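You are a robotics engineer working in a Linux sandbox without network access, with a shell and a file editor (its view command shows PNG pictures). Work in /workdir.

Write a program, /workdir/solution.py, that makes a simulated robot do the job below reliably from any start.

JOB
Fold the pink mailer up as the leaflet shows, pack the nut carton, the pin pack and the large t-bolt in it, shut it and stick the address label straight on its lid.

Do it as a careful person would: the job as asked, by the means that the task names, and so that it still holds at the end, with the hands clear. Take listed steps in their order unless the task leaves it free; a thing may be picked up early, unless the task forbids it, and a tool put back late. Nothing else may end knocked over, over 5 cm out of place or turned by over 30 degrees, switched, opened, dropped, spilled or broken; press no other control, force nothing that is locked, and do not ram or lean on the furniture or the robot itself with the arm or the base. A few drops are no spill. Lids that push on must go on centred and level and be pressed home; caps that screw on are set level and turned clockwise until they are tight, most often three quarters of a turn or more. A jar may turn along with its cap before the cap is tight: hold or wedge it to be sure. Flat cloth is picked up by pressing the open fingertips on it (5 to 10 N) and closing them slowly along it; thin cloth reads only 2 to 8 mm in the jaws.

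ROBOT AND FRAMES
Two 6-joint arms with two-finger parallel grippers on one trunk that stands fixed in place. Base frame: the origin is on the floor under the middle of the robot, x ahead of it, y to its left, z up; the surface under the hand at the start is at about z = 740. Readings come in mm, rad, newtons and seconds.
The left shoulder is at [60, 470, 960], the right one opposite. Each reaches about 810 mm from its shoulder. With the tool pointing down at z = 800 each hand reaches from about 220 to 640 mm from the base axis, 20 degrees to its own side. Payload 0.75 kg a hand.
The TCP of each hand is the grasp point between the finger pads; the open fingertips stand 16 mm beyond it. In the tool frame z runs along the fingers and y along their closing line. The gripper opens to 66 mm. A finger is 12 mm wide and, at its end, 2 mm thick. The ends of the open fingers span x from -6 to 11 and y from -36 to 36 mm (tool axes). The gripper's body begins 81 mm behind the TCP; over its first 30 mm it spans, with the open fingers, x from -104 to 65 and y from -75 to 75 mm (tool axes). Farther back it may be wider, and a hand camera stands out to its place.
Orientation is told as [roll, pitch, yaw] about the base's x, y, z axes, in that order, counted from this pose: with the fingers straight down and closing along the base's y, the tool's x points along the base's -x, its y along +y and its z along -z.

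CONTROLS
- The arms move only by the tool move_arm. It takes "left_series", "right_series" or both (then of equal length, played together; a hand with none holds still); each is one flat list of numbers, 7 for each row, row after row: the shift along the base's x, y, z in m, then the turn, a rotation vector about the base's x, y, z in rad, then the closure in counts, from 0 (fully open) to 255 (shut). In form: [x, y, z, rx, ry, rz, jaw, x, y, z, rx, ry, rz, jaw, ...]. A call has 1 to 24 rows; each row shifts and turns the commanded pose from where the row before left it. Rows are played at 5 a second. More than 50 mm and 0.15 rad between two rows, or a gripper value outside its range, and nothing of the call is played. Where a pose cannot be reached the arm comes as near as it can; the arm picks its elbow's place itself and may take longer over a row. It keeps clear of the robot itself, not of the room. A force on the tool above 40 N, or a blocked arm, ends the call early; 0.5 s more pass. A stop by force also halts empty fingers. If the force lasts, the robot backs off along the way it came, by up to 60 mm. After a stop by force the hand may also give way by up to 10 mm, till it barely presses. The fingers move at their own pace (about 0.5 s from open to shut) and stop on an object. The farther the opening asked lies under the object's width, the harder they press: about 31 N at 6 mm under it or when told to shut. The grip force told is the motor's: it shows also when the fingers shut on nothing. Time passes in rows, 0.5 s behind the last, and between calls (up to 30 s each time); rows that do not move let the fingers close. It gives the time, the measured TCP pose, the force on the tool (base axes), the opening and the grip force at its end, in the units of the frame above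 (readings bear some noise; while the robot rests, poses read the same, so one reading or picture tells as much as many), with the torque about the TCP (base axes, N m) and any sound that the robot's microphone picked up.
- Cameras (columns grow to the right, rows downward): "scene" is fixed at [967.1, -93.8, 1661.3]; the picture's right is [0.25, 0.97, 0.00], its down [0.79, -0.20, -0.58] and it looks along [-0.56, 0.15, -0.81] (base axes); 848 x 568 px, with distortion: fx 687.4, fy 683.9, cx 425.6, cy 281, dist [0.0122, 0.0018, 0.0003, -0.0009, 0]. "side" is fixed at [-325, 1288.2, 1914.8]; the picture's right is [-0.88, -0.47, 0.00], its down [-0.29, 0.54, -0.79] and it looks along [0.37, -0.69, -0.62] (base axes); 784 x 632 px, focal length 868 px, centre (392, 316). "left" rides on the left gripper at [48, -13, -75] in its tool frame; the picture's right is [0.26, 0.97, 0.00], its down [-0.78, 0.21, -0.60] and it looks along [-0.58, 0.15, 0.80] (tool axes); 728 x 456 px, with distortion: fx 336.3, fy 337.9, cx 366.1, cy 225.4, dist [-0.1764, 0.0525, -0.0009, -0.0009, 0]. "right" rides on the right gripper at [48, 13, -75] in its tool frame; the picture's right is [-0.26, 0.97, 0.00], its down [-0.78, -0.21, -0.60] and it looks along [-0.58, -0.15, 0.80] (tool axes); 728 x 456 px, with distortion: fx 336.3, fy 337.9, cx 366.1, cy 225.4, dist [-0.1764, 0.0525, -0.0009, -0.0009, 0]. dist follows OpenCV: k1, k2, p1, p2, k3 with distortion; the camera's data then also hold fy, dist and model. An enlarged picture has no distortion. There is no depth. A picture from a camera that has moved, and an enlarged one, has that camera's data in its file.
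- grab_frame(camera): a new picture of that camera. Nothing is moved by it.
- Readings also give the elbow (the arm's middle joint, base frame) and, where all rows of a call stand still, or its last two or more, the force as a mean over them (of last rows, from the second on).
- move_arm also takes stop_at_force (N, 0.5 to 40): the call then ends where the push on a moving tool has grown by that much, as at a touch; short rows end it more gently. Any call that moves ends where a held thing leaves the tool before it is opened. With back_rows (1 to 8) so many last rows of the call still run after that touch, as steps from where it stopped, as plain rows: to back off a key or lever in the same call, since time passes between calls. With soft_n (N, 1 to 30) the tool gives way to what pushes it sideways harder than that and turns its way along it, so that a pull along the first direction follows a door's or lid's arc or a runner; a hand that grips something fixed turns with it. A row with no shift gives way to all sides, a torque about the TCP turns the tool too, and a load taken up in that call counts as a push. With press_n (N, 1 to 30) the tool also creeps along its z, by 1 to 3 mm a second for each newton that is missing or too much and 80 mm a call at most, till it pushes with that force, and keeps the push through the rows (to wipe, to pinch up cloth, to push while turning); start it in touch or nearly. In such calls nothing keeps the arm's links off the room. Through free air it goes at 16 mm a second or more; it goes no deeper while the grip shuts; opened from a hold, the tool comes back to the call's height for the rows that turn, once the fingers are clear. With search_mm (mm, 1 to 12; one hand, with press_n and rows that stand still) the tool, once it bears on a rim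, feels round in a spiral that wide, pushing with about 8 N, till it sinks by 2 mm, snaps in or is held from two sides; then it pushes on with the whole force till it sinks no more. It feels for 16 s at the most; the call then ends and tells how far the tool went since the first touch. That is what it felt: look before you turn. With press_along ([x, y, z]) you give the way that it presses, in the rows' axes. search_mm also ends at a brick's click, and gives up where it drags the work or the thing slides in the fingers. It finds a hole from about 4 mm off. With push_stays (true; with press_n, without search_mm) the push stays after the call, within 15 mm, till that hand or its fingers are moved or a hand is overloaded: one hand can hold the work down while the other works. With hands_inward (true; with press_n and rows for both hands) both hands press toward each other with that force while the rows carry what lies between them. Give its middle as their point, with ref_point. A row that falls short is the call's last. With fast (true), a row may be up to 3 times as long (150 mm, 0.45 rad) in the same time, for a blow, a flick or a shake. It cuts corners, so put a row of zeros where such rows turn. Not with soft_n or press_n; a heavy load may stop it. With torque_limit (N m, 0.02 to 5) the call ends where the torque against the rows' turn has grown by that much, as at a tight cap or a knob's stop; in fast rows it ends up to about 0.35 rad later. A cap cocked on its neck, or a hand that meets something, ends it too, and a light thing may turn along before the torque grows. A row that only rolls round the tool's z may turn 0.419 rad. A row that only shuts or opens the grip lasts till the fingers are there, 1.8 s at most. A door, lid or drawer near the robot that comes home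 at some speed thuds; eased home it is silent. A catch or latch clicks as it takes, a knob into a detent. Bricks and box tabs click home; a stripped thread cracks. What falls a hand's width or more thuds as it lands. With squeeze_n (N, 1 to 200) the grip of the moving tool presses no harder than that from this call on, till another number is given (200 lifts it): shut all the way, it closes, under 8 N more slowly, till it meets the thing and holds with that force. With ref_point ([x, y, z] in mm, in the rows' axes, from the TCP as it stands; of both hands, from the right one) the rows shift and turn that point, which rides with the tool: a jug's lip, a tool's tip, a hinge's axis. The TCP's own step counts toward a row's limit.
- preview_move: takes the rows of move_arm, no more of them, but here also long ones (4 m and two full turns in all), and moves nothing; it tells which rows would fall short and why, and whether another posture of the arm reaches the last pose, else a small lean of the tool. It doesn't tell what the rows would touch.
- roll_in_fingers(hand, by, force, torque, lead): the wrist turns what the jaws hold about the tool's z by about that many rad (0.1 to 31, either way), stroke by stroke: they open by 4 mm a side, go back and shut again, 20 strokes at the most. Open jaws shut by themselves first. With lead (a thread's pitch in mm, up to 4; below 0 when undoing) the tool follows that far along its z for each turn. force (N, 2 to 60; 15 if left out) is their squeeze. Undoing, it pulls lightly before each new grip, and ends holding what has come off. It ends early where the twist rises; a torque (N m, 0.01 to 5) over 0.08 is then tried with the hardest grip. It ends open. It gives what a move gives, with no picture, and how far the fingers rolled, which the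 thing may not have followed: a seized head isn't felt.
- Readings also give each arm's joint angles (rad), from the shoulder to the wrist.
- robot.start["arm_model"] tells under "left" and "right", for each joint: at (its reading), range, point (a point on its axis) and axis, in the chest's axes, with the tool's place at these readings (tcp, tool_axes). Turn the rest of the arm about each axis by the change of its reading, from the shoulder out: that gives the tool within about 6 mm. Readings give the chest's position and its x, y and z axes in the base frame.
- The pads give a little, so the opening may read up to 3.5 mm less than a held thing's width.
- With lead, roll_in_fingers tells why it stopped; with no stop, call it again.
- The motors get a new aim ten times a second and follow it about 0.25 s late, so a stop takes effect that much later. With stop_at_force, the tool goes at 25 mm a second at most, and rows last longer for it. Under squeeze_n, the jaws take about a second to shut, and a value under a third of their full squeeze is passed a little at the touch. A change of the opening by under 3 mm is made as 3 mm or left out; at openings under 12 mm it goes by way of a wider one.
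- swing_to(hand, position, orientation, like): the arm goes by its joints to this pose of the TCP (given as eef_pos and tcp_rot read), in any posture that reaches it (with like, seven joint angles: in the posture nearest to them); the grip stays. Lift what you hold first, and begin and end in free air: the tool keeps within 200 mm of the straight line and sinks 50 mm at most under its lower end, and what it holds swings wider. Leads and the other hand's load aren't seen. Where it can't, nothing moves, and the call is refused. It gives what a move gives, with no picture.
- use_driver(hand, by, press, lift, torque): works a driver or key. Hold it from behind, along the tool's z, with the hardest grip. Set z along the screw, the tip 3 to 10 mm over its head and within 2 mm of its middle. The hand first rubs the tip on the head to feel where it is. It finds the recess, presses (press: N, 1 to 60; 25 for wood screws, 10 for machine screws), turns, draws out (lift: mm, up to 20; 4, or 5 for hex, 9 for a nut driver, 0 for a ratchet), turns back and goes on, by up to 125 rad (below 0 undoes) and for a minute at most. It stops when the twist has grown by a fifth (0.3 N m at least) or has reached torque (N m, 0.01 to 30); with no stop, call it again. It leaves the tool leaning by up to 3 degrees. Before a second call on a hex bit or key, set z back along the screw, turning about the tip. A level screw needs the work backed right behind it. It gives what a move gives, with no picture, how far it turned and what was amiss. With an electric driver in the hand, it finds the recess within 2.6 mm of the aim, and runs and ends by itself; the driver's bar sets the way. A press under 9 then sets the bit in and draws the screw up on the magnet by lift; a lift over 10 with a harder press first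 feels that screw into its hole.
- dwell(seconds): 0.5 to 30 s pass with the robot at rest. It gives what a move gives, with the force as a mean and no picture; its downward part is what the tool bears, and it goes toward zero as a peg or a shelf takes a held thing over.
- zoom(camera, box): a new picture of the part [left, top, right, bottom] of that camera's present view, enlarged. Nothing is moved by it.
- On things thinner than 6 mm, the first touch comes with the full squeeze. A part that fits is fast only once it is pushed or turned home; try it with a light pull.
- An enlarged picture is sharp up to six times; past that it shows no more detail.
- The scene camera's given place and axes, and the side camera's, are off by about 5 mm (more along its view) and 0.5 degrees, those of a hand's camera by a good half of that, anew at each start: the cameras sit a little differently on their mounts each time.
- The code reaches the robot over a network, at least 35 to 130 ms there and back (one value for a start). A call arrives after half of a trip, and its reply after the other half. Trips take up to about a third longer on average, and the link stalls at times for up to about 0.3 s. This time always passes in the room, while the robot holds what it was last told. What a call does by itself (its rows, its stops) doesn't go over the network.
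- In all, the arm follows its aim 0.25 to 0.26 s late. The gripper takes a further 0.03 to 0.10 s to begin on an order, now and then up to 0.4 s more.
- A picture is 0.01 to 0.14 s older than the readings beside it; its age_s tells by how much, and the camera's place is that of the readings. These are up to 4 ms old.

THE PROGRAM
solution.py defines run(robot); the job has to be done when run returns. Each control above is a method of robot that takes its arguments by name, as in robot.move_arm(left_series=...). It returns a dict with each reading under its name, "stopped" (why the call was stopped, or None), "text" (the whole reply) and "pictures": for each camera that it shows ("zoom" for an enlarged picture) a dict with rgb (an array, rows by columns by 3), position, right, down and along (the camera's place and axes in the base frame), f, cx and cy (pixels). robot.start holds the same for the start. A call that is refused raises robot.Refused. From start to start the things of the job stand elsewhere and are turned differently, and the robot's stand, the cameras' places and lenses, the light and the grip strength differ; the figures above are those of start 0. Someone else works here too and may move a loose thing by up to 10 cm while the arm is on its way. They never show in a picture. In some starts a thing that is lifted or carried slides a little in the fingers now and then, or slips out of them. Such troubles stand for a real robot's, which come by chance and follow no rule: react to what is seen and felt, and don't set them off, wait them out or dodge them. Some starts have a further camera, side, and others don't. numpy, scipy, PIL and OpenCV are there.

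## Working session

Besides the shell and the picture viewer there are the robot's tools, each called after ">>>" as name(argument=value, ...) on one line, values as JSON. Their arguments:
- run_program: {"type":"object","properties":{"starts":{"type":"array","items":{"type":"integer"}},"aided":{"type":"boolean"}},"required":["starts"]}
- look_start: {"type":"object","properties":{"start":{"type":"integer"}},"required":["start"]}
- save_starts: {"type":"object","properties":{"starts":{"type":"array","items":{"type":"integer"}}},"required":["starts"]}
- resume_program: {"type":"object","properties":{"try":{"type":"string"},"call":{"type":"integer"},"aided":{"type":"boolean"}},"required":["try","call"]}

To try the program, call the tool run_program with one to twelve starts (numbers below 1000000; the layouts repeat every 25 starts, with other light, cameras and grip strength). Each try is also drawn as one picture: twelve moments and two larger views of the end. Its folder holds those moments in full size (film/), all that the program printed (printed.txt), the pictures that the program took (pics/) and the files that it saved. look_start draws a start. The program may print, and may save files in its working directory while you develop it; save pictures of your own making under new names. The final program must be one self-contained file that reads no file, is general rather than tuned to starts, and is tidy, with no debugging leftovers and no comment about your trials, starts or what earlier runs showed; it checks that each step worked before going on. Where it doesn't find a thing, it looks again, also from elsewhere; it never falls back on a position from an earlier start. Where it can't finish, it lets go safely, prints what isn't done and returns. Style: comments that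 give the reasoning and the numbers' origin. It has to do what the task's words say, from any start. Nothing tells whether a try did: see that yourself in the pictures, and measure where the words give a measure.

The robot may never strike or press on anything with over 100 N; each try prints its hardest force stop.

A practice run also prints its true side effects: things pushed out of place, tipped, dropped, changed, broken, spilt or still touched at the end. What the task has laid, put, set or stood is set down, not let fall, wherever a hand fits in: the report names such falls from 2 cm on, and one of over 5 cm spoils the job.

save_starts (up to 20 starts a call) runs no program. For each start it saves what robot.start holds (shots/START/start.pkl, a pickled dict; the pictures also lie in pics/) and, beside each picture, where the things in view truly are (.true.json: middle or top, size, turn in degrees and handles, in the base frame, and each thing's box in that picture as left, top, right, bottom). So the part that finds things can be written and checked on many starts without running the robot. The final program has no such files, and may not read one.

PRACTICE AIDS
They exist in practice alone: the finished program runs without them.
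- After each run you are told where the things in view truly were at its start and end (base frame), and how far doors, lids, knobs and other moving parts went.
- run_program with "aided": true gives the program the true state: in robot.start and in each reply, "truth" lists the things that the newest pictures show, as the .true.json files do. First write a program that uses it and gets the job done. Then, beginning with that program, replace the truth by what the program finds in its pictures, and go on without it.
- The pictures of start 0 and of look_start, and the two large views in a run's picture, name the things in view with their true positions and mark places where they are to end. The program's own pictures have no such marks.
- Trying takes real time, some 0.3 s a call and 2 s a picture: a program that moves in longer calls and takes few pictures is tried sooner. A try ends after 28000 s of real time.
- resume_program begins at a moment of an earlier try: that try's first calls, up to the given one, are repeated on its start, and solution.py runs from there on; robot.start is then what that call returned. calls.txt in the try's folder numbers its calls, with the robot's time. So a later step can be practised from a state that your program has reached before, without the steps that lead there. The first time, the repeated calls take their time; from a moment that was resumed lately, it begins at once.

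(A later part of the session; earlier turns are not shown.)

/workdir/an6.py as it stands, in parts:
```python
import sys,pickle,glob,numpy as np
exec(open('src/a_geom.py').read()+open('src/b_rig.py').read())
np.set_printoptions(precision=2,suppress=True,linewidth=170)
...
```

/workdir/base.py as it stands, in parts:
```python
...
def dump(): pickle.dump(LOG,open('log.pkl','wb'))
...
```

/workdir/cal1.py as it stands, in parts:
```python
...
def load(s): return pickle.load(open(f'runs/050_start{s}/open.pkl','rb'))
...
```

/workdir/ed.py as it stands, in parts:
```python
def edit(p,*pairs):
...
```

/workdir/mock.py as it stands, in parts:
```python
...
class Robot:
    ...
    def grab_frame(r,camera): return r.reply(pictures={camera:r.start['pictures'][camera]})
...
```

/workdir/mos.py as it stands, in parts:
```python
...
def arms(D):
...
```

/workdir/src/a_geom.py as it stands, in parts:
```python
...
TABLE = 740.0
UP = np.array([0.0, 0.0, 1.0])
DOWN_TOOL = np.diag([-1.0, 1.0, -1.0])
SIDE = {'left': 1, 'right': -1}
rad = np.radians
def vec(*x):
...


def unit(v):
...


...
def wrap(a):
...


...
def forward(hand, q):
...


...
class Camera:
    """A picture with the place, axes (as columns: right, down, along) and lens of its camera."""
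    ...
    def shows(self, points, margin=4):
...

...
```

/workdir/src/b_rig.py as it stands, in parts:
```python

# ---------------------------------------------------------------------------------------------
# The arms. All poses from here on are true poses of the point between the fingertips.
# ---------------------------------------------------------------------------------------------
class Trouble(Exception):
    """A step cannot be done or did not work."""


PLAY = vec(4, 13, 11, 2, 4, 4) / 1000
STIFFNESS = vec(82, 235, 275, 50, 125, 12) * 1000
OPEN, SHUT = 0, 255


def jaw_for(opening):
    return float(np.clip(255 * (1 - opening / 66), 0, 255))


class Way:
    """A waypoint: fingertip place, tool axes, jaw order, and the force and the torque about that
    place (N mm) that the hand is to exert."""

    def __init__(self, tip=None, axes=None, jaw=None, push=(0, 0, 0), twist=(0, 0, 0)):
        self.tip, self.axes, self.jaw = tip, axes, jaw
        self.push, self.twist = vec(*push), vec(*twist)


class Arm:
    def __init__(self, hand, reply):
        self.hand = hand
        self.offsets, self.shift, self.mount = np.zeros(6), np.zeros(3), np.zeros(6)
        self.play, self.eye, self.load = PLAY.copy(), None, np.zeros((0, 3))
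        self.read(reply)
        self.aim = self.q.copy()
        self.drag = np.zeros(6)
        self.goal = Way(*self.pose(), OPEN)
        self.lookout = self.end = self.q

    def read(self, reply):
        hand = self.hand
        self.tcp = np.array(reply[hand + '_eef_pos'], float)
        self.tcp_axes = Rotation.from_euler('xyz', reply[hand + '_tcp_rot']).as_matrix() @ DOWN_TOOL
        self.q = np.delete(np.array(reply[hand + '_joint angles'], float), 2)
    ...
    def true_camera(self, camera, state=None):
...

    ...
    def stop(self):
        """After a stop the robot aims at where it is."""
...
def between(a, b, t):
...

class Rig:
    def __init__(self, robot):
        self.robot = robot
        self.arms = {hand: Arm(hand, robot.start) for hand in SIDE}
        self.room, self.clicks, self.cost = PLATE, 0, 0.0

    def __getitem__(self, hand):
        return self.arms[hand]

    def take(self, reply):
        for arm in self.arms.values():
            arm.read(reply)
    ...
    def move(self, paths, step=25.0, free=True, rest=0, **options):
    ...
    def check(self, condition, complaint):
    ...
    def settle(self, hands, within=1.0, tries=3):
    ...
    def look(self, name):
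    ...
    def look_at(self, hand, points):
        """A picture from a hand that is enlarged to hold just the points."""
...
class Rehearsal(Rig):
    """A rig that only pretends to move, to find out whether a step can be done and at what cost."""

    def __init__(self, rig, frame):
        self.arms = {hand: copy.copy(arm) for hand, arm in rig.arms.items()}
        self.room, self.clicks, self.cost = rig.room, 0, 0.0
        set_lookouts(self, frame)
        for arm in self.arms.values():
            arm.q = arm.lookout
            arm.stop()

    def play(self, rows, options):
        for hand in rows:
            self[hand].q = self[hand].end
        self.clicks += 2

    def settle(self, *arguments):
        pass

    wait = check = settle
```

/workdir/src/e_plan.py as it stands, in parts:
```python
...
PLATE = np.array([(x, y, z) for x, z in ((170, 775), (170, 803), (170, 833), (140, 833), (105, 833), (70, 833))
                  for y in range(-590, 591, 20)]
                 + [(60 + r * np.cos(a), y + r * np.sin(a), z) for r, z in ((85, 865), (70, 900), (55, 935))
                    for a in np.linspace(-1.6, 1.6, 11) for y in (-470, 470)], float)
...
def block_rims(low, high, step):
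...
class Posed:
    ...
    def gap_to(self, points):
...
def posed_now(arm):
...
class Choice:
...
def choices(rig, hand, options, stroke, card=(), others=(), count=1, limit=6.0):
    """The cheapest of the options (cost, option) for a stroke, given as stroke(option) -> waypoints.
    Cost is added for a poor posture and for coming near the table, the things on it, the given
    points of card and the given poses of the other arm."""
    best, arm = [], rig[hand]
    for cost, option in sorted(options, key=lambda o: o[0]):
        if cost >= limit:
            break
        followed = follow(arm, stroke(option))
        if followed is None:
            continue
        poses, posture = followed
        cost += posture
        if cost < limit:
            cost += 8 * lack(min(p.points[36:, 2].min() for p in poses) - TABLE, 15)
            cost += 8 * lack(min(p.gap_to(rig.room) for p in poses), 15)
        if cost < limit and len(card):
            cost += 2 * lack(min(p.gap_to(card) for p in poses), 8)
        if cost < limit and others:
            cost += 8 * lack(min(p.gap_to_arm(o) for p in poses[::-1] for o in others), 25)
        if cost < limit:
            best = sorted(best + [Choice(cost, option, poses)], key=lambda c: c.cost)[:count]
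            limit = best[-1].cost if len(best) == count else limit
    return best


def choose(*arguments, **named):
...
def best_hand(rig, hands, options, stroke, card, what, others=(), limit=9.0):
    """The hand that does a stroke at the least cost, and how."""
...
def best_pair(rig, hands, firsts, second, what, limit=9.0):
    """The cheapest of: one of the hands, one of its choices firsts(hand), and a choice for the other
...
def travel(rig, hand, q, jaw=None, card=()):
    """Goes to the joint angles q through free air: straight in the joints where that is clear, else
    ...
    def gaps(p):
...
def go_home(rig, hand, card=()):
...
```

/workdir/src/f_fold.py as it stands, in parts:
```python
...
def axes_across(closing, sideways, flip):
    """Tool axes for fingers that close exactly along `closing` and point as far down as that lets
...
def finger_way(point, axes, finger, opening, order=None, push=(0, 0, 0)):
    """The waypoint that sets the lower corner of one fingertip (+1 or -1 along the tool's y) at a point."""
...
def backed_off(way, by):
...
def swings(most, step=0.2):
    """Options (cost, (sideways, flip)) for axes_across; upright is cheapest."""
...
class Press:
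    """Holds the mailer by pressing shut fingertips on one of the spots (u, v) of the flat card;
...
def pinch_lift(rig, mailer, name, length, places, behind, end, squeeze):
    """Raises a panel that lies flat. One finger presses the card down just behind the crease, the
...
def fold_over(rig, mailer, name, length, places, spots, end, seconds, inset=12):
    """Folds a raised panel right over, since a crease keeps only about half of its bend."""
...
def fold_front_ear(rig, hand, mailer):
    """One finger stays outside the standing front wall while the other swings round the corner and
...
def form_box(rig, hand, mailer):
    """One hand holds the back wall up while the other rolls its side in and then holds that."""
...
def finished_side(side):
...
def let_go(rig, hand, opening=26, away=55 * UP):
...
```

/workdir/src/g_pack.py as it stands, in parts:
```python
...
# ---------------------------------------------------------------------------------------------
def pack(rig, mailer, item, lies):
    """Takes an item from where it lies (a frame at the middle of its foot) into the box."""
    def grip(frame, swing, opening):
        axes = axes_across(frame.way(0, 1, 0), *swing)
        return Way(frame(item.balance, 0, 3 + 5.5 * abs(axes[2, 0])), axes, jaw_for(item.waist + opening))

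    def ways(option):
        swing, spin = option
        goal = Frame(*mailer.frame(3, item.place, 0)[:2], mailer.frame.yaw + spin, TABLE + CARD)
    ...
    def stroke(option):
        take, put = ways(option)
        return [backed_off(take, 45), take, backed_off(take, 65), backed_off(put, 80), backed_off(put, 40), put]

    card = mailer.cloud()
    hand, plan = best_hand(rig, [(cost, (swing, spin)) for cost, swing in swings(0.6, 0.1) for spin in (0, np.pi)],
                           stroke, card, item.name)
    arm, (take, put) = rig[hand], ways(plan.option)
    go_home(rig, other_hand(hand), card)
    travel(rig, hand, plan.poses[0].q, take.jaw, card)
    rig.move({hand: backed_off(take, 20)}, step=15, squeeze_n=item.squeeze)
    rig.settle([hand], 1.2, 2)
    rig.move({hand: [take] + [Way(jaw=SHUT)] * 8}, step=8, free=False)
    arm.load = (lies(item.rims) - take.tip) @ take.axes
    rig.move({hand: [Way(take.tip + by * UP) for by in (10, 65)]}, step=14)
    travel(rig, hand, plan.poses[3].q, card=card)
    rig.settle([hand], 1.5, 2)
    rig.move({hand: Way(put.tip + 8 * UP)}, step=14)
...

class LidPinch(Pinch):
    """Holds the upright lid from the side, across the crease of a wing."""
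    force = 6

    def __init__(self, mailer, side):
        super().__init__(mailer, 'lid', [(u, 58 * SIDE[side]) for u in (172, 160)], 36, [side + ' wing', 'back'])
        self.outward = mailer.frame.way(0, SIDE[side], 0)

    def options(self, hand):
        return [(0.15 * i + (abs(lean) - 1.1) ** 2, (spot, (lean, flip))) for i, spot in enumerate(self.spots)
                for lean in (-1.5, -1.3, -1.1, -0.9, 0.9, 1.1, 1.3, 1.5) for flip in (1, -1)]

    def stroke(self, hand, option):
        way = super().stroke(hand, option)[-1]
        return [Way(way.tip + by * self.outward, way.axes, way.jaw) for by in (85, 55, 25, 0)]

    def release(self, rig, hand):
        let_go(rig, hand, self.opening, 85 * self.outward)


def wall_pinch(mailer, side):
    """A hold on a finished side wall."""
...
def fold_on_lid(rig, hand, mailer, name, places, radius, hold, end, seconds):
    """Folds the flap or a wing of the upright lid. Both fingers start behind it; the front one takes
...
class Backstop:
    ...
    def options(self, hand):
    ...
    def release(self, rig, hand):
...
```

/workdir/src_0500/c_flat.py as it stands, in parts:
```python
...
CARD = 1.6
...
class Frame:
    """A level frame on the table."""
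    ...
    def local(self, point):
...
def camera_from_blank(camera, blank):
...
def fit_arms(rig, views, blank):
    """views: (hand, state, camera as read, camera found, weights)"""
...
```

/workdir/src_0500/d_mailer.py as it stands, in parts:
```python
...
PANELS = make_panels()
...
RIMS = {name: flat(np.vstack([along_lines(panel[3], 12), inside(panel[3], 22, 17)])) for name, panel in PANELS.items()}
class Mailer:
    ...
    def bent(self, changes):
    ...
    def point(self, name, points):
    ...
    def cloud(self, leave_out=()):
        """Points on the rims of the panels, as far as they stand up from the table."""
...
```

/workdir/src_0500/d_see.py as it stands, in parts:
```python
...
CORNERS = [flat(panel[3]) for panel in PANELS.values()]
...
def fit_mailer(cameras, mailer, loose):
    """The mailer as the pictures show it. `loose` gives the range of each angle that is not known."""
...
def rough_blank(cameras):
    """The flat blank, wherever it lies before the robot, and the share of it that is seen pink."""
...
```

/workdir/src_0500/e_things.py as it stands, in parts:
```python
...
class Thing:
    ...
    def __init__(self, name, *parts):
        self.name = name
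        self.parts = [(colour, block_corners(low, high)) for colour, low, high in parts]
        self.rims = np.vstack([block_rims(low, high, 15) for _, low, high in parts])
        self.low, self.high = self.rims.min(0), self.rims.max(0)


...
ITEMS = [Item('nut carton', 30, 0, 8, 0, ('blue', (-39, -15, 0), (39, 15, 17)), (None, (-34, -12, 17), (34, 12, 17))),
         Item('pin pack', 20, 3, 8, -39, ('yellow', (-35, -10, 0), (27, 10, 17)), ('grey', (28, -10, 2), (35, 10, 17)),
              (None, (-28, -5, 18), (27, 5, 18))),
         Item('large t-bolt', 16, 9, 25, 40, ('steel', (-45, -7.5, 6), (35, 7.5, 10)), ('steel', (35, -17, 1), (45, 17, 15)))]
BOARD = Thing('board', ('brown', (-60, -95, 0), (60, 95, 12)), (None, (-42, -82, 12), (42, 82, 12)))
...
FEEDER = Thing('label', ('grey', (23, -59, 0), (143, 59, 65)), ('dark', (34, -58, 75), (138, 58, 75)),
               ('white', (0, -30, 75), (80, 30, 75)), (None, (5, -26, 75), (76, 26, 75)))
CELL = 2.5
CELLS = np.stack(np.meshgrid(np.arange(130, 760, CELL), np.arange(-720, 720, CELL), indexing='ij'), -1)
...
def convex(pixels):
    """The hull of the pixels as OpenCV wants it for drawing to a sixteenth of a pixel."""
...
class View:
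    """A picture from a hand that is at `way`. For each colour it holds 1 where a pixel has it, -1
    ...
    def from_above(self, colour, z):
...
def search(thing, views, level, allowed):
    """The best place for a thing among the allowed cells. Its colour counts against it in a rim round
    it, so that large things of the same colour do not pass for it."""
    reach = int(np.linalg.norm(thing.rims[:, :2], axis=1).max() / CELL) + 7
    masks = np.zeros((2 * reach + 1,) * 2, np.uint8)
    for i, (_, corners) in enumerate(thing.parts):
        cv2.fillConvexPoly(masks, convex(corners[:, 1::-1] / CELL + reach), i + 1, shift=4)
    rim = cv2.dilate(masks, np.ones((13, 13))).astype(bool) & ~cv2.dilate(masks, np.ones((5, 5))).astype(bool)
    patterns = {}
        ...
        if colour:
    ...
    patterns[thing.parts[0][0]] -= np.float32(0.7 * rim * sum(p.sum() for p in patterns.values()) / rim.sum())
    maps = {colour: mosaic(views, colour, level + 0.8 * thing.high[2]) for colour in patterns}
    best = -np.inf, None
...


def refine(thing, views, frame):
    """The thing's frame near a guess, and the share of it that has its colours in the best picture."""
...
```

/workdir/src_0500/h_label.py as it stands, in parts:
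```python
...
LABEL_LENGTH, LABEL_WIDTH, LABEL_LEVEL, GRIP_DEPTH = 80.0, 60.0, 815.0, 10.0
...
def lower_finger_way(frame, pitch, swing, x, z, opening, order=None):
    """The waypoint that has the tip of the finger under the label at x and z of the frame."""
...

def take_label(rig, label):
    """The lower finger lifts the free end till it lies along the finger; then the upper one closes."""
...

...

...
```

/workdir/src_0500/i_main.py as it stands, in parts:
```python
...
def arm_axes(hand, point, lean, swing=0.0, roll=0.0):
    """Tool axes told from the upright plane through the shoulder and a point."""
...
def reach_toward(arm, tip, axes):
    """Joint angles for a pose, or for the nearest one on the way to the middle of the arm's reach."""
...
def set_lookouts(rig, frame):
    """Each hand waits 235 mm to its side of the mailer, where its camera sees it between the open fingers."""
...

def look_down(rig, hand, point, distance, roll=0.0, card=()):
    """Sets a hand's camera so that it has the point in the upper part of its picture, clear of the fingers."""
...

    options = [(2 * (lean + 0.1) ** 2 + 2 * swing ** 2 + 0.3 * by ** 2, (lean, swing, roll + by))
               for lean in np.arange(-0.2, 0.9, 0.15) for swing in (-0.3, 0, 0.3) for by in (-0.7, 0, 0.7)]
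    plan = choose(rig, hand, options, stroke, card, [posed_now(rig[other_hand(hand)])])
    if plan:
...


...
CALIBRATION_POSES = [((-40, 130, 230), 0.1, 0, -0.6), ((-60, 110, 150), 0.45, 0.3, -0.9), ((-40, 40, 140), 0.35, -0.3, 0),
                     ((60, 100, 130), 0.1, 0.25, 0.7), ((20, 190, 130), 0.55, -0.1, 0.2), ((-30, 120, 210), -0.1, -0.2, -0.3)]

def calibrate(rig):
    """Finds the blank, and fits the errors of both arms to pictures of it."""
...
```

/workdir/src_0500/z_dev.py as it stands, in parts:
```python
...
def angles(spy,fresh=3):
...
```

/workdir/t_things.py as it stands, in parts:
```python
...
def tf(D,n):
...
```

```bash
cd /workdir; python3 - <<'E'
from ed import *
edit('b_rig.py',("class Rig:\n","class Rig:\n    real = True\n\n"),("self.room, self.clicks, self.cost = PLATE, 0, 0.0","self.room, self.clicks, self.cost = Room({}), 0, 0.0"),
 ('at what cost."""\n','at what cost."""\n    real = False\n'))
s=open('src/e_plan.py').read().replace("gap_to(rig.room)","gap_to(rig.room.points)"); open('src/e_plan.py','w').write(s)
edit('e_things.py',("for _, low, high in parts])","for colour, low, high in parts if colour])"),
 ("        self.low, self.high = self.rims.min(0), self.rims.max(0)\n","        self.middle = (self.rims.min(0) + self.rims.max(0)) / 2\n"),
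 ("level + 0.8 * thing.high[2]","level + 1.7 * thing.middle[2]"))
open('src/e_things.py','a').write('''

def cell_of(points):
    return (points[:, :2] - CELLS[0, 0]) / CELL


def footprint(points):
    cells = np.zeros(CELLS.shape[:2], np.uint8)
    return cv2.fillConvexPoly(cells, convex(cell_of(points)[:, ::-1]), 1, shift=4)


def find_clutter(views, known):
    """The cells beyond the work where no picture shows bare table, save for the known things: the leaflet."""
    wood = np.array([view.from_above('wood', TABLE) for view in views])
    bare = cv2.morphologyEx(np.uint8(wood.max(0) > 0.5), cv2.MORPH_OPEN, np.ones((5, 5)))
    taken = (wood.min(0) < -0.5) & (bare == 0) & (CELLS[..., 0] > 480) & (np.abs(CELLS[..., 1]) < 370)
    for points in known:
        taken &= footprint(points) == 0
    return cv2.morphologyEx(np.uint8(taken), cv2.MORPH_OPEN, np.ones((11, 11)))


class Room:
    """All that the hands and the mailer have to keep clear of. frames tells where the things stand."""

    def __init__(self, frames, clutter=np.zeros(CELLS.shape[:2], np.uint8)):
        self.frames, self.clutter = frames, clutter
        solids = [frame(thing.rims) for thing, frame in frames.items()]
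        # The clutter is taken for a wall on its near side, leaning back less than the leaflet does.
        wall = [(CELLS[column.argmax(), 0, 0] + 0.2 * z, y, TABLE + z) for column, y in zip(clutter.T[::8], CELLS[0, ::8, 1])
                if column.any() for z in range(0, 300, 30)]
        self.points = np.vstack([PLATE, np.reshape(wall, (-1, 3)), *solids])
        low = [footprint(points[points[:, 2] < TABLE + 70]) for points in solids]
        self.gaps = CELL * cv2.distanceTransform(np.uint8(sum(low, clutter) == 0), cv2.DIST_L2, 5)

    def having(self, thing, frame):
        return Room({**self.frames, thing: frame}, self.clutter)

    def without(self, *things):
        return Room({thing: frame for thing, frame in self.frames.items() if thing not in things}, self.clutter)

    def gap(self, points):
        """How far the points are, seen from above, from all that stands on the table."""
        return self.gaps[tuple(np.round(cell_of(points)).astype(int).clip(0, np.subtract(self.gaps.shape, 1)).T)].min()
''')
# ---- looking round moves to its own file, before folding
s=open('src/i_main.py').read(); open('src/e_view.py','w').write(s)
between('e_view.py',"def calibrate(",None,'''def view_from(rig, hand, points=None):
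    return View(rig.look(hand) if points is None else rig.look_at(hand, points), posed_now(rig[hand]).way)


def around(points, margin):
    return block_rims(points.min(0) - (margin, margin, 0), points.max(0) + (margin, margin, 0), 30)


def find_blank(rig):
    """The rough frame of the flat blank, seen with the hands at several places if need be."""
    for y in (0, -120, 120):
        set_lookouts(rig, Frame(360, y, 0))
        for hand in sorted(SIDE, key=lambda h: -rig[h].tcp[1] * SIDE[h]):
            go_home(rig, hand)
        blank, share = rough_blank([rig.look(name) for name in ('scene', *SIDE)])
        if share > 0.6:
            return blank
    raise Trouble('the mailer is not to be seen')


def calibrate(rig):
    """Finds the blank, and fits the errors of both arms to pictures of it. Gives the mailer and the views."""
    for _ in range(3):
        blank, taken = find_blank(rig), []
        set_lookouts(rig, blank)
        go_home(rig, 'right')
        for hand, s in SIDE.items():
            arm = rig[hand]
            for pose in CALIBRATION_POSES + [None]:
                q = arm.lookout
                if pose:
                    (u, v, z), lean, swing, roll = pose
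                    tip = blank(u, v * s, z)
                    tip[0] = max(tip[0], 260)
                    q = reach_toward(arm, tip, arm_axes(hand, tip, lean, swing * s, roll * s))
                travel(rig, hand, q, OPEN)
                told = Camera(rig.robot.grab_frame(camera=hand)['pictures'][hand])
                found = camera_from_blank(told, blank)
                if found:
                    taken.append((hand, (arm.q, arm.tcp, arm.tcp_axes), told, *found))
        if min(sum(each[0] == hand for each in taken) for hand in SIDE) < 5:
            continue
        blank, misfit = fit_arms(rig, taken, blank)
        for arm in rig.arms.values():
            arm.goal = Way(*arm.pose(), OPEN)
        # Pictures that do not agree mean that the blank was moved between them.
        if np.percentile(misfit, 80) < 12:
            set_lookouts(rig, blank)
            return Mailer(blank), [View(rig[hand].true_camera(told, state), Way(*rig[hand].pose(state[0]), OPEN))
                                   for hand, state, told, *_ in taken]
    raise Trouble('the pictures of the mailer do not agree')


def survey(rig, mailer, loose, hands=SIDE):
    """Takes the hands to their lookouts and gives the mailer as they see it; see fit_mailer."""
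    for attempt in range(4):
        for hand in hands:
            go_home(rig, hand, mailer.cloud())
        if not rig.real:
            return mailer
        states = [mailer] + [mailer.bent({name: a}) for name, angles in loose.items() for a in angles]
        points = around(np.vstack([state.point(*each) for state in states for each in zip(PANELS, CORNERS)]), 15 + 100 * attempt)
        cameras = [rig.look_at(hand, points) for hand in hands] + [rig.look('scene') for _ in range(attempt > 1)]
        seen, sights = fit_mailer(cameras, mailer, loose)
        shift, mailer = np.linalg.norm(seen.frame.origin - mailer.frame.origin), seen
        # A mailer that has shifted far may be cut off in the enlarged pictures, so they are taken again.
        if shift < 20 and attempt != 2 and min(sight.share(seen) for sight in sights) > 0.75:
            return seen
        set_lookouts(rig, seen.frame)
    raise Trouble('the mailer does not look as it should')


# Places that the cameras are aimed at to search the table, each hand's own side first.
SEARCH_AIMS = [(350, 290), (620, 130), (260, 250), (480, 330), (330, 30)]


def support(rig, mailer, point):
    """The level on which an item at this point lies."""
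    board = rig.room.frames.get(BOARD)
    if board and (np.abs(board.local(point)[:2]) < (60, 95)).all():
        return TABLE + 12
    return TABLE + CARD * in_box(mailer, point)


def in_box(mailer, point):
    return (np.abs(mailer.frame.local(point)[:2]) < (50, 78)).all()


def spot(rig, mailer, thing, views, near=None):
    """The frame of a thing in the views, within 150 mm of `near` if that is given, or None."""
    allowed = CELLS[..., 0] > 180
    if near:
        allowed &= np.linalg.norm(CELLS - near(thing.middle)[:2], axis=2) < 150
    frame = search(thing, views, near.origin[2] if near else TABLE, allowed)
    if thing in ITEMS:
        frame.origin[2] = support(rig, mailer, frame.origin)
    frame, share = refine(thing, views, frame)
    return frame if share > (0.4 if near else 0.25) else None


def locate(rig, mailer, thing, hand, views=None):
    """Looks closely at a thing where it was last seen. If it is not there, both hands search the table
    for it; their pictures are added to `views`."""
    card, views = mailer.cloud(), [] if views is None else views

    def confirm(guess):
        for each in (hand, other_hand(hand)) if guess else ():
            if look_down(rig, each, guess(thing.middle), 330 if thing is FEEDER else 420, card):
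                return spot(rig, mailer, thing, [view_from(rig, each, around(guess(thing.rims), 45))], guess)

    frame = confirm(rig.room.frames.get(thing))
    for each, (x, y) in ((each, aim) for each in (hand, other_hand(hand)) for aim in SEARCH_AIMS):
        if frame:
            rig.room = rig.room.having(thing, frame)
            return frame
        if look_down(rig, each, vec(x, y * SIDE[each] - 90 * (each == 'right'), TABLE), 460, card):
            views.append(view_from(rig, each))
            frame = confirm(spot(rig, mailer, thing, views[-1:]))
    raise Trouble(f'the {thing.name} is not to be seen')


def look_round(rig, mailer, views):
    """Finds the board with its items, the label's feeder and the leaflet."""
    for hand, things in (('left', [BOARD, *ITEMS]), ('right', [FEEDER])):
        locate(rig, mailer, things[0], hand, views)
        view = view_from(rig, hand, around(rig.room.frames[things[0]](things[0].rims), 45))
        for item in things[1:]:
            frame = spot(rig, mailer, item, [view], rig.room.frames[BOARD])
            rig.room = rig.room.having(item, frame) if frame else rig.room
        if look_down(rig, hand, vec(650, -75 + 125 * SIDE[hand], TABLE), 460):
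            views.append(view_from(rig, hand))
        go_home(rig, hand)
    known = [mailer.point(*each) for each in zip(PANELS, CORNERS)]
    known += [frame(around(thing.rims, 35)) for thing, frame in rig.room.frames.items()]
    rig.room = Room(rig.room.frames, find_clutter(views, known))
''')
edit('e_view.py',("def look_down(rig, hand, point, distance, roll=0.0, card=()):","def look_down(rig, hand, point, distance, card=()):"),
 ("0.3 * by ** 2, (lean, swing, roll + by))","0.3 * roll ** 2, (lean, swing, roll))"),("for by in (-0.7, 0, 0.7)]","for roll in (-0.7, 0, 0.7)]"),
 ("    plan = choose(rig, hand, options, stroke, card, [posed_now","    go_home(rig, other_hand(hand), card)\n    plan = choose(rig, hand, options, stroke, card, [posed_now"))
between('g_pack.py',"def pack(","class LidPinch",'''def seen_again(rig, hand, thing, frame):
    """The frame of a thing that should lie just under a hand. It may have been moved meanwhile."""
    if not rig.real:
        return frame
    seen, share = refine(thing, [view_from(rig, hand)], frame)
    rig.check(share > 0.25 and np.linalg.norm(seen.origin - frame.origin) < 9 and abs(seen.yaw - frame.yaw) < 0.2,
              f'the {thing.name} is not where it should be')
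    return seen


def pack(rig, mailer, item):
    """Takes an item from where it lies into the box."""
    lies = locate(rig, mailer, item, 'left') if rig.real else rig.room.frames.get(item)
    if lies and not in_box(mailer, lies.origin):
        room = rig.room.without(item)
        try:
            rig.room = room.without(BOARD)
            carry(rig, mailer, item, lies)
        finally:
            rig.room = room.having(item, lies)
    rig.room = rig.room.without(item)


def carry(rig, mailer, item, lies):
    def grip(frame, swing, opening):
        axes = axes_across(frame.way(0, 1, 0), *swing)
        return Way(frame(item.balance, 0, 3 + 5.5 * abs(axes[2, 0])), axes, jaw_for(item.waist + opening))

    def goal(spin):
        return Frame(*mailer.frame(2, item.place, 0)[:2], mailer.frame.yaw + spin, TABLE + CARD)

    def stroke(option):
        take, put = grip(lies, option[0], 22), grip(goal(option[1]), option[0], 6)
        return [backed_off(take, 45), take, backed_off(take, 65), backed_off(put, 80), backed_off(put, 40), put]

    def check_grip():
        rig.check(-5 < arm.opening - item.waist < 3, f'the {item.name} is not in the fingers')

    card = mailer.cloud()
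    hand, plan = best_hand(rig, SIDE, [(cost, (swing, spin)) for cost, swing in swings(0.6, 0.1) for spin in (0, np.pi)],
                           stroke, card, item.name)
    arm, (swing, spin) = rig[hand], plan.option
    go_home(rig, other_hand(hand), card)
    travel(rig, hand, plan.poses[0].q, plan.poses[0].way.jaw, card)
    lies = seen_again(rig, hand, item, lies)
    take, put = grip(lies, swing, 22), grip(goal(spin), swing, 6)
    rig.move({hand: backed_off(take, 20)}, step=15, squeeze_n=item.squeeze)
    rig.settle([hand], 1.2, 2)
    rig.move({hand: [take] + [Way(jaw=SHUT)] * 8}, step=8, free=False)
    check_grip()
    arm.load = (lies(item.rims) - take.tip) @ take.axes
    rig.move({hand: [Way(take.tip + by * UP) for by in (10, 65)]}, step=14)
    check_grip()
    travel(rig, hand, plan.poses[3].q, card=card)
    rig.settle([hand], 1.5, 2)
    check_grip()
    rig.move({hand: Way(put.tip + 8 * UP)}, step=14)
    rig.settle([hand], 1.5, 1)
    rig.move({hand: [Way(put.tip - 0.5 * UP)] * 2 + [Way(jaw=put.jaw)] * 6}, step=3, free=False)
    arm.load = NO_LOAD
    rig.move({hand: backed_off(put, 80)}, step=14)
    seen_again(rig, hand, item, goal(spin))


''')
edit('b_rig.py',("None, np.zeros((0, 3))","None, NO_LOAD"),("OPEN, SHUT = 0, 255\n","OPEN, SHUT = 0, 255\nNO_LOAD = np.zeros((0, 3))\n"))
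between('h_label.py',"def take_label(",None,'''def taking_ways(label, pitch, swing):
    """The lower finger lifts the free end till it lies along the finger; then the upper one closes."""
    into, across = vec(np.cos(pitch), -np.sin(pitch)), vec(np.sin(pitch), np.cos(pitch))

    def way(edge, opening=50):
        return lower_finger_way(label, pitch, swing, *(edge + GRIP_DEPTH * into), opening)

    arc = [20 * vec(1 - np.cos(a), np.sin(a)) for a in np.linspace(0, 0.8 * pitch, 6)]
    come = [way(vec(-10, 50)), way(vec(-10, 0)), way(-3 * across)]
    close = [way(arc[-1], opening) for opening in (36, 22, 10, 0)] + [Way(jaw=SHUT)] * 5
    peel = [way(arc[-1] + by, 0) for by in ((5, 12), (18, 38), (30, 62), (26, 105))]
    return come, [way(edge) for edge in arc], close, peel


def label_place(mailer):
    """Where the label is to lie on the lid: 22 mm right of the middle, as the leaflet shows."""
    return Frame(*mailer.frame(-LABEL_LENGTH / 2, -22, 0)[:2], mailer.frame.yaw, TABLE + 58.5)


def laying_ways(place, last, swing):
    """The far end of the label is set on the lid and the rest rolled down from there, the hand ending
    at the pitch `last`. The opened fingers then draw back from under the near end."""
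    def way(slope, tilt, clear=0.0, opening=0, back=0.0):
        chord = (LABEL_LENGTH - GRIP_DEPTH) * (1 - 0.07 * (tilt - slope) ** 2 * min(slope / 0.35, 1))
        return lower_finger_way(place, tilt, swing, LABEL_LENGTH - chord * np.cos(slope) - back, chord * np.sin(slope) + clear, opening)

    start = max(last, 0.9)
    come = [way(start + 0.05, start, clear) for clear in (50, 6)]
    lay = [way(s, np.interp(s, (0.3, start), (last, start))) for s in np.linspace(start + 0.05, 0.07, 12)]
    leave = [way(0.07, last, 0, opening) for opening in (4, 8, 12, 16, 16, 16)]
    return come, lay, leave + [way(0.07, last, clear, 16, back) for back, clear in ((6, 0), (14, 1), (22, 5), (24, 20))]


def stick_label(rig, mailer):
    hand, card, place = 'right', mailer.cloud(), label_place(mailer)
    feeder = locate(rig, mailer, FEEDER, hand) if rig.real else rig.room.frames[FEEDER]

    def taking(option):
        come, lift, close, peel = taking_ways(Frame(*feeder.origin[:2], feeder.yaw, LABEL_LEVEL), *option)
        return [come[0], come[1], lift[-1], close[3], peel[-1]]

    def laying(option):
        come, lay, leave = laying_ways(place, *option)
        return [come[0], *lay[::4], lay[-1], leave[-2], backed_off(leave[-1], 30)]

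    def lay_plan(take):
        return choose(rig, hand, [(abs(last - 0.7), (last, take.option[1])) for last in np.arange(0.6, 1.3, 0.1)], laying, limit=9)

    room = rig.room
    try:
        # The fingers come close to the feeder's front, so there only its top counts.
        rig.room = room.having(FEEDER, Frame(*feeder(16, 0, 0)[:2], feeder.yaw, TABLE - 14))
        takes = [take for flip in (1, -1) for take in choices(
            rig, hand, [(2 * (pitch - 0.7) + cost, (pitch, swing)) for pitch in np.arange(0.7, 1.41, 0.1)
                        for cost, swing in swings(0.6) if swing[1] == flip], taking, card, count=4, limit=9)]
    finally:
        rig.room = room
    plans = [(take, lay) for take, lay in zip(takes, map(lay_plan, takes)) if lay]
    if not plans:
        raise Trouble('the hands cannot get at the label')
    take, lay = min(plans, key=lambda both: both[0].cost + both[1].cost)
    rig.cost = max(rig.cost, lay.cost)
    go_home(rig, 'left', card)
    travel(rig, hand, take.poses[0].q, take.poses[0].way.jaw, card)
    come, lift, close, peel = taking_ways(Frame(*feeder.origin[:2], feeder.yaw, LABEL_LEVEL), *take.option)
    rig.move({hand: come[1]}, step=12, squeeze_n=12)
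    rig.settle([hand], 1.2, 2)
    rig.move({hand: come[2:] + lift}, step=4)
    rig.move({hand: close}, step=4)
    rig.move({hand: peel}, step=6, free=False)
    rig[hand].load = np.array([(x, 0, z) for x in (-30, 0, 30) for z in (0, 35, 70)], float)
    come, down, leave = laying_ways(place, *lay.option)
    travel(rig, hand, lay.poses[0].q, card=card)
    rig.move({hand: come[1]}, step=12)
    rig.settle([hand], 1.2, 2)
    rig.move({hand: down}, step=5)
    rig[hand].load = NO_LOAD
    rig.move({hand: leave}, step=4)
    rig.move({hand: backed_off(leave[-1], 30)})


def press_label(rig, mailer):
    """Dabs the label down all over, from the end that was laid first."""
    place = label_place(mailer)
    spots = [place(x, y * (-1) ** i, -2) for i, x in enumerate((70, 50, 30, 10)) for y in (-19, 0, 19)]

    def ways(option):
        swing, yaw = option
        return [finger_way(point, axes_across(place.way(np.cos(yaw), np.sin(yaw), 0), *swing), 0, 0) for point in spots]

    def stroke(option):
        way = ways(option)
        return [backed_off(way[0], 40), way[2], way[-1], backed_off(way[-1], 40)]

    hand, plan = best_hand(rig, SIDE, [(cost, (swing, yaw)) for cost, swing in swings(0.6) for yaw in (0, 0.8, 1.6, 2.4)],
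                           stroke, (), 'label')
    go_home(rig, other_hand(hand), mailer.cloud())
    travel(rig, hand, plan.poses[0].q, SHUT, mailer.cloud())
    for way in ways(plan.option):
        rig.move({hand: [backed_off(way, 10), way, *[Way(push=-7 * UP)] * 3, Way(), backed_off(way, 10)]}, step=8, free=False)
    rig.move({hand: plan.poses[-1].way})
''')
open('src/i_main.py','w').write('''

# ---------------------------------------------------------------------------------------------
# Sliding the mailer to where the hands have room for their work.
# ---------------------------------------------------------------------------------------------
def part_way(start, end, share):
    return Frame(*(start.origin + share * (end.origin - start.origin))[:2], start.yaw + share * wrap(end.yaw - start.yaw))


def distance(a, b):
    """How far the outer parts of the mailer move between two frames."""
    return np.linalg.norm(a.origin - b.origin) + 130 * abs(wrap(a.yaw - b.yaw))


def carried(way, start, end, push=(0, 0, 0)):
    return Way(end(start.local(way.tip)), end.axes @ start.axes.T @ way.axes, way.jaw, push)


def is_boxed(mailer):
    return min(mailer.angles[side + ' outer'] for side in SIDE) > 80


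def slide(rig, mailer, goal):
    """Two hands slide the flat card by pressing on it, as fingers cling to it better than the table
    does (0.4 of the load). One hand takes the finished box by a side wall."""
    start, boxed = mailer.frame, is_boxed(mailer)
    holds = {hand: wall_pinch(mailer, hand) if boxed else Press(mailer, [(5, 115), (165, 55), (25, 60), (80, 60)], 10)
             for hand in SIDE}

    def plans(hand, others=(), count=1, limit=9.0):
        def stroke(option):
            ways = holds[hand].stroke(hand, option)
            return ways + [carried(way, start, goal) for way in (ways[-1], ways[0])]
        return choices(rig, hand, holds[hand].options(hand), stroke, mailer.cloud(holds[hand].touched), others, count, limit)

    if boxed:
        grips = dict(sorted(((hand, plan) for hand in SIDE for plan in plans(hand)), key=lambda each: each[1].cost)[:1])
    else:
        hand, first, second = best_pair(rig, ['left'], lambda hand: plans(hand, count=4),
                                        lambda hand, others, limit: next(iter(plans(hand, others, 1, limit)), None), 'mailer', 12)
        grips = {hand: first, other_hand(hand): second}
    if not grips:
        raise Trouble('the hands cannot get at the box')
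    paths = {}
    for hand, plan in grips.items():
        way = plan.poses[-3].way
        travel(rig, hand, plan.poses[0].q, way.jaw, mailer.cloud())
        holds[hand].take(rig, hand, way)
        pull = 0.4 * unit(carried(way, start, goal).tip - way.tip + 1e-6)
        paths[hand] = [carried(way, start, part_way(start, goal, share), (0, 0, 0) if boxed else 10 * (pull - UP))
                       for share in np.linspace(0, 1, 7)]
    rig.move(paths, step=7, free=False, rest=2)
    for hand in grips:
        holds[hand].release(rig, hand)
    set_lookouts(rig, goal)


def route(rig, mailer, goal):
    """Frames by way of which the mailer gets to the goal without meeting anything, or None."""
    start = mailer.frame
    rims = np.vstack([start.local(mailer.point(name, RIMS[name])) for name in PANELS])
    rims = rims[rims[:, 2] < 85]
    least = min(rig.room.gap(start(rims)) - 2, 6)
    if rig.room.gap(goal(rims)) < 12:
        return None
    (x0, y0), (x1, y1) = start.origin[:2], goal.origin[:2]
    for corners in ([], [(x0, y0, goal.yaw)], [(x1, y1, start.yaw)], [(x0, y1, goal.yaw)], [(x1, y0, start.yaw)]):
        frames = [start, *(Frame(*corner) for corner in corners), goal]
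        if all(rig.room.gap(part_way(a, b, share)(rims)) >= least for a, b in zip(frames, frames[1:]) for share in np.linspace(0, 1, 9)):
            return frames[1:]


def slide_to(rig, mailer, goal):
    for frame in route(rig, mailer, goal):
        for _ in range(6):
            left = distance(mailer.frame, frame)
            if left < 9:
                break
            end = part_way(mailer.frame, frame, 1 / np.ceil(left / 110))
            slide(rig, mailer, end)
            mailer = survey(rig, Mailer(end, mailer.angles), {})
    return mailer


# ---------------------------------------------------------------------------------------------
# The job.
# ---------------------------------------------------------------------------------------------
class Step:
    """acts: the ways to do it, as functions of the rig and the mailer. It is done when the panel of
    its name stands at `least` degrees or more; `usual` are the angles that it should leave, and
    `loose` the ranges of those that are measured after it."""

    def __init__(self, what, acts, panel=None, least=None, usual=(), loose=()):
        self.what, self.acts, self.panel, self.least, self.usual, self.loose = what, acts, panel, least, dict(usual), dict(loose)
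        self.attempts, self.finished = 0, False

    def done(self, mailer):
        return mailer.angles[self.panel] >= self.least if self.panel else self.finished


def bend(what, panel, least, usual, *acts, loose=()):
    return Step(f'{what} the {panel}', acts, panel, least, {panel: usual}, {panel: (-9, min(usual + 30, 111)), **dict(loose)})


def forming_steps():
    steps = [bend('lift', side + ' inner', 12, 20, lambda rig, m, side=side: pinch_lift(rig, m, side + ' inner', 56.8, (0,), 5.5, 45, 10))
             for side in SIDE]
    front_ears = {side + ' front ear': (-30, 12) for side in SIDE}
    steps += [bend('lift', 'front', 6.5, 10, lambda rig, m: pinch_lift(rig, m, 'front', 58.3, (-40, 40, -65, 65), 3.5, 30, 12)),
              bend('fold', 'front', 72, 85, lambda rig, m: fold_over(rig, m, 'front', 58.3, (-35, 35, -55, 55, -70, 70),
                                                                    [(22, 20), (22, 50), (15, 115)], 143, 8), loose=front_ears)]
    steps += [bend('fold', side + ' front ear', 80, 92, lambda rig, m, side=side: fold_front_ear(rig, side, m), loose={'front': (66, 99)})
              for side in SIDE]
    for ear in (side + ' back ear' for side in SIDE):
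        steps += [bend('lift', ear, 8, 15, lambda rig, m, ear=ear: pinch_lift(rig, m, ear, 49, (0,), 12, 35, 9)),
                  bend('fold', ear, 80, 92, lambda rig, m, ear=ear: fold_over(
                      rig, m, ear, 49, (0,), [(80, 20), (30, 20), (30, 50), (30, 110), (-30, 125), (175, 95)], 178, 0.5, 10))]
    return steps + [Step('form the box', [lambda rig, m, hand=hand: form_box(rig, hand, m) for hand in SIDE],
                         usual={**finished_side('left'), **finished_side('right')}, loose={'lid': (-12, 12)})]


def packing_steps():
    return [Step(f'pack the {item.name}', [lambda rig, m, item=item: pack(rig, m, item)]) for item in ITEMS]


def shutting_steps():
    def flap(hand):
        return lambda rig, m: fold_on_lid(rig, hand, m, 'flap', [(215.5, v * SIDE[hand]) for v in (30, 45)], 40,
                                          LidPinch(m, other_hand(hand)), 118, 2)

    def wing(hand):
        return lambda rig, m: fold_on_lid(rig, hand, m, hand + ' wing', [(u, 77.5 * SIDE[hand]) for u in (150, 158)], 36,
                                          wall_pinch(m, other_hand(hand)), 175, 0)

    upright = {'lid': (-12, 24)}
    return [bend('fold', 'flap', 45, 63, *map(flap, SIDE), loose=upright),
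            *(bend('fold', side + ' wing', 80, 88, wing(side), loose=upright) for side in SIDE),
            bend('lower', 'lid', 28, 42, lower_lid, loose={'flap': (42, 90)}),
            Step('shut the lid', [shut_lid], 'lid', 86, {'lid': 90, 'flap': 90}, {'lid': (30, 96), 'flap': (42, 99)}),
            Step('stick the label on', [stick_label]), Step('press the label down', [press_label])]


def rehearse(rig, mailer, step):
    """The cost of the cheapest way to do a step, and that way."""
    best = np.inf, None
    for act in step.acts:
        rehearsal = Rehearsal(rig, mailer.frame)
        try:
            act(rehearsal, mailer)
        except Trouble:
            continue
        if rehearsal.cost < best[0]:
            best = rehearsal.cost, act
    return best


def best_place(rig, mailer, steps):
    """Where the most of the steps can be done one after the other, at the least cost."""
    def worth(frame):
        state, total = Mailer(frame, mailer.angles), 0.0
        for step in steps:
            cost = rehearse(rig, state, step)[0]
            if cost == np.inf:
                break
            total, state = total + 10 - cost ** 2 / 10, state.bent(step.usual)
        return total

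    def promise(frame):
        x, y = frame.origin[:2]
        return ((x - 380) / 45) ** 2 + (y / 80) ** 2 + (frame.yaw / 0.3) ** 2 + distance(frame, mailer.frame) / 200

    frames = [Frame(x, y, rad(yaw)) for x in range(300, 421, 10) for y in range(-200, 101, 10) for yaw in range(-36, 37, 4)]
    tried = [(worth(mailer.frame) + 2, mailer.frame)]
    for frame in sorted(frames, key=promise):
        if len(tried) > 10 or max(total for total, _ in tried) > 8.5 * len(steps):
            break
        if all(distance(frame, other) > 30 for _, other in tried[1:]) and route(rig, mailer, frame):
            tried.append((worth(frame), frame))
    return max(tried, key=lambda each: each[0])[1]


def withdraw(rig):
    """After trouble: lets go and lifts the hands off the work."""
    for hand, arm in rig.arms.items():
        arm.stop()
        arm.load = NO_LOAD
        if arm.goal.tip[2] < TABLE + 190:
            try:
                let_go(rig, hand, min(arm.opening + 14, 66), 60 * unit(UP - arm.goal.axes[:, 2]))
            except Trouble as trouble:
                print(trouble)


def work_through(rig, mailer, steps):
    """Does the first step that is not done, looks at the result, and so on till all are done."""
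    settled = False
    while left := [step for step in steps if not step.done(mailer)]:
        step, usual = left[0], {}
        step.attempts += 1
        if step.attempts > 5:
            raise Trouble(f'could not {step.what}')
        try:
            act = settled and rehearse(rig, mailer, step)[1]
            if not act:
                goal, settled = best_place(rig, mailer, left), True
                if goal is not mailer.frame:
                    mailer = slide_to(rig, mailer, goal)
                act = rehearse(rig, mailer, step)[1] or step.acts[0]
            act(rig, mailer)
            step.finished, usual = True, step.usual
        except Trouble as trouble:
            print(f'{step.what}: {trouble}')
            withdraw(rig)
        mailer = survey(rig, mailer.bent(usual), step.loose)
    return mailer


def run(robot):
    rig, stages = Rig(robot), [forming_steps(), packing_steps(), shutting_steps()]
    try:
        mailer, views = calibrate(rig)
        look_round(rig, mailer, views)
        mailer = survey(rig, mailer, {})
        for steps in stages:
            mailer = work_through(rig, mailer, steps)
    except (Trouble, robot.Refused) as trouble:
        print(f'Giving up: {trouble}. Not done:', ', '.join(step.what for steps in stages for step in steps if not step.finished))
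        withdraw(rig)
''')
E
cat > feas.py <<'E'
"""rehearse on stored rooms: feas.py stage layout[:x,y,yaw] ..."""
from lib import *
import sys,time
class Robot:
    def __init__(r):
        d=r.start={}
        for h in SIDE:
            q=vec(.7,0,1.5,0,1.6,.7);p,R=forward(h,q);d.update({h+'_eef_pos':p,h+'_tcp_rot':Rotation.from_matrix(R@DOWN_TOOL).as_euler('xyz'),h+'_joint angles':np.insert(q,2,0),h+'_opening':66,h+'_contact_force':np.zeros(3),h+'_torque':np.zeros(3)})
ROOMS=pickle.load(open('rooms.pkl','rb'))
def rig_for(s):
    rig=Rig(Robot()); R=ROOMS[s]
    rig.room=Room({th:Frame(*R[th.name],752 if th in ITEMS else 740) for th in(BOARD,FEEDER,*ITEMS)},R['taken']); return rig,Frame(*R['B'])
BOX={**finished_side('left'),**finished_side('right')}
def short(w): return ''.join(x[0] for x in w.split() if x!='the')
def line(rig,M,steps,why=False):
    out=[]
    for st in steps:
        res=[]
        for act in st.acts:
            r=Rehearsal(rig,M.frame)
            try: act(r,M); res.append('%.1f'%r.cost)
            except Trouble as e: res.append('X' if 'get at' in str(e) else 'X(%s)'%str(e)[4:44])
        out.append(short(st.what)+' '+'/'.join(res)); M=M.bent(st.usual)
    return ' | '.join(out)
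import lib
if __name__=='__main__':
    stage=sys.argv[1]; steps={'flat':forming_steps,'pack':packing_steps,'shut':shutting_steps}[stage]()
    for a in sys.argv[2:]:
        s,*p=a.split(':'); rig,B=rig_for(int(s)); M=Mailer(B).bent({} if stage=='flat' else BOX); t=time.time()
        if stage=='shut': rig.room=rig.room.without(*ITEMS)
        if p: x,y,w=eval(p[0]); F=Frame(x,y,rad(w))
        else:
            fr=[Frame(x,y,rad(w)) for x in range(300,421,10) for y in range(-200,101,10) for w in range(-36,37,4)]
            F=next((f for f in sorted(fr,key=lambda f:((f.origin[0]-380)/45)**2+(f.origin[1]/80)**2+(f.yaw/.3)**2) if route(rig,M,f)),B)
        print(s,'from',B.origin[:2].round(),round(np.degrees(B.yaw)),'at',F.origin[:2],round(np.degrees(F.yaw)),line(rig,Mailer(F,M.angles),steps),'%.0fs'%(time.time()-t),flush=True)
E
python3 - <<'E'
from t_things import *
out=pickle.load(open('rooms.pkl','rb'))
for s in ST:
    D=load(s); cal,V=views(D); M=Mailer(Frame(*D['B']))
    known=[M.point(*e) for e in zip(PANELS,CORNERS)]+[tf(D,th.name)(around(th.rims,35)) for th in(BOARD,FEEDER)]
    t=out[s]['taken']=find_clutter(cal+[V[h,i] for h in SIDE for i in(0,1)],known); n,l,st,_=cv2.connectedComponentsWithStats(t)
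    print(s,[(int(130+2.5*b[1]),int(-720+2.5*b[0]),int(-720+2.5*(b[0]+b[2]))) for b in st[1:]],end='; ')
pickle.dump(out,open('rooms.pkl','wb'))
E
(python3 feas.py flat 1 3 8 12 13 14 > /tmp/a.txt 2>&1 &  python3 feas.py flat 18 19 20 22 23 24 > /tmp/b.txt 2>&1; wait); cat /tmp/a.txt /tmp/b.txt
```

```text
1 []; 3 [(592, -200, 170)]; 8 [(665, -332, 90)]; 12 [(590, -112, 312)]; 13 [(547, -355, 60)]; 14 [(685, -127, 130)]; 18 [(642, -307, 117)]; 19 [(677, -215, 210)]; 20 [(647, -180, 247)]; 22 [(692, -300, 127)]; 23 [(682, -72, 347)]; 24 [(640, -357, 65)]; /workdir/src/e_things.py:182: RuntimeWarning: overflow encountered in multiply
  self.gaps = CELL * cv2.distanceTransform(np.uint8(sum(low, clutter) == 0), cv2.DIST_L2, 5)
1 from [ 388. -168.] -18 at [370. -50.] 0 lli 1.0 | lri 0.0 | lf 0.0 | ff 0.5 | flfe 2.1 | frfe 3.5 | llbe 5.2 | flbe 1.0 | lrbe 0.0 | frbe 0.5 | fb X(back wall does not stay up)/1.4 21s
3 from [329. -51.] -17 at [340. -50.] -4 lli 0.0 | lri 0.0 | lf 0.3 | ff X | flfe 2.7 | frfe 3.5 | llbe 0.4 | flbe 0.6 | lrbe 0.0 | frbe 0.5 | fb 3.4/1.5 15s
8 from [ 353. -190.] 22 at [380. -60.] 0 lli 2.9 | lri 0.0 | lf 0.0 | ff 0.5 | flfe 2.0 | frfe 3.4 | llbe X | flbe 1.1 | lrbe 0.0 | frbe 0.5 | fb X/1.4 15s
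12 from [290. -29.] -13 at [320.   0.] 0 lli 0.0 | lri 0.2 | lf X | ff X | flfe 7.9 | frfe 7.9 | llbe 0.0 | flbe 0.5 | lrbe 0.0 | frbe 0.5 | fb 3.5/3.5 17s
13 from [ 267. -201.] -11 at [ 310. -100.] -28 lli 1.2 | lri 0.2 | lf 0.1 | ff 0.9 | flfe X | frfe X | llbe 0.1 | flbe 2.2 | lrbe 0.0 | frbe 0.6 | fb X/X 10s
14 from [ 421. -172.] -6 at [350. -80.] 0 lli 0.1 | lri 0.0 | lf 0.0 | ff 5.1 | flfe 2.0 | frfe 4.6 | llbe 2.0 | flbe 2.5 | lrbe 0.0 | frbe 0.5 | fb X(back wall does not stay up)/1.5 19s
/workdir/src/e_things.py:182: RuntimeWarning: overflow encountered in multiply
  self.gaps = CELL * cv2.distanceTransform(np.uint8(sum(low, clutter) == 0), cv2.DIST_L2, 5)
18 from [ 300. -216.] -9 at [ 370. -150.] 4 lli 3.1 | lri 0.0 | lf 0.0 | ff 0.7 | flfe 1.9 | frfe 3.5 | llbe 0.1 | flbe 1.3 | lrbe 0.0 | frbe 0.5 | fb X/X 13s
19 from [ 318. -178.] 1 at [380. -20.] 0 lli 0.0 | lri 0.0 | lf 0.0 | ff 0.5 | flfe 2.3 | frfe 2.8 | llbe 0.2 | flbe 0.6 | lrbe 0.1 | frbe 0.5 | fb 3.3/1.8 22s
20 from [252. -29.] -33 at [380.  10.] 0 lli 0.0 | lri 0.0 | lf 0.0 | ff 0.5 | flfe 2.6 | frfe 2.4 | llbe 0.1 | flbe 0.5 | lrbe 0.2 | frbe 0.6 | fb 2.4/3.3 21s
22 from [352. -78.] -49 at [380. -20.] 0 lli 0.6 | lri 0.0 | lf 0.0 | ff 0.5 | flfe 2.3 | frfe 2.8 | llbe 0.2 | flbe 0.6 | lrbe 0.1 | frbe 0.5 | fb 3.3/1.8 21s
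23 from [339. 103.] 19 at [380.   0.] 0 lli 0.0 | lri 0.5 | lf 0.0 | ff 0.5 | flfe 2.5 | frfe 2.5 | llbe 0.2 | flbe 0.6 | lrbe 0.2 | frbe 0.6 | fb 3.0/3.0 22s
24 from [ 327. -201.] -26 at [ 360. -120.] 0 lli 3.1 | lri 0.0 | lf 0.0 | ff 0.7 | flfe 1.9 | frfe 4.3 | llbe 0.1 | flbe 4.1 | lrbe 0.0 | frbe 0.5 | fb X/1.6 18s
```

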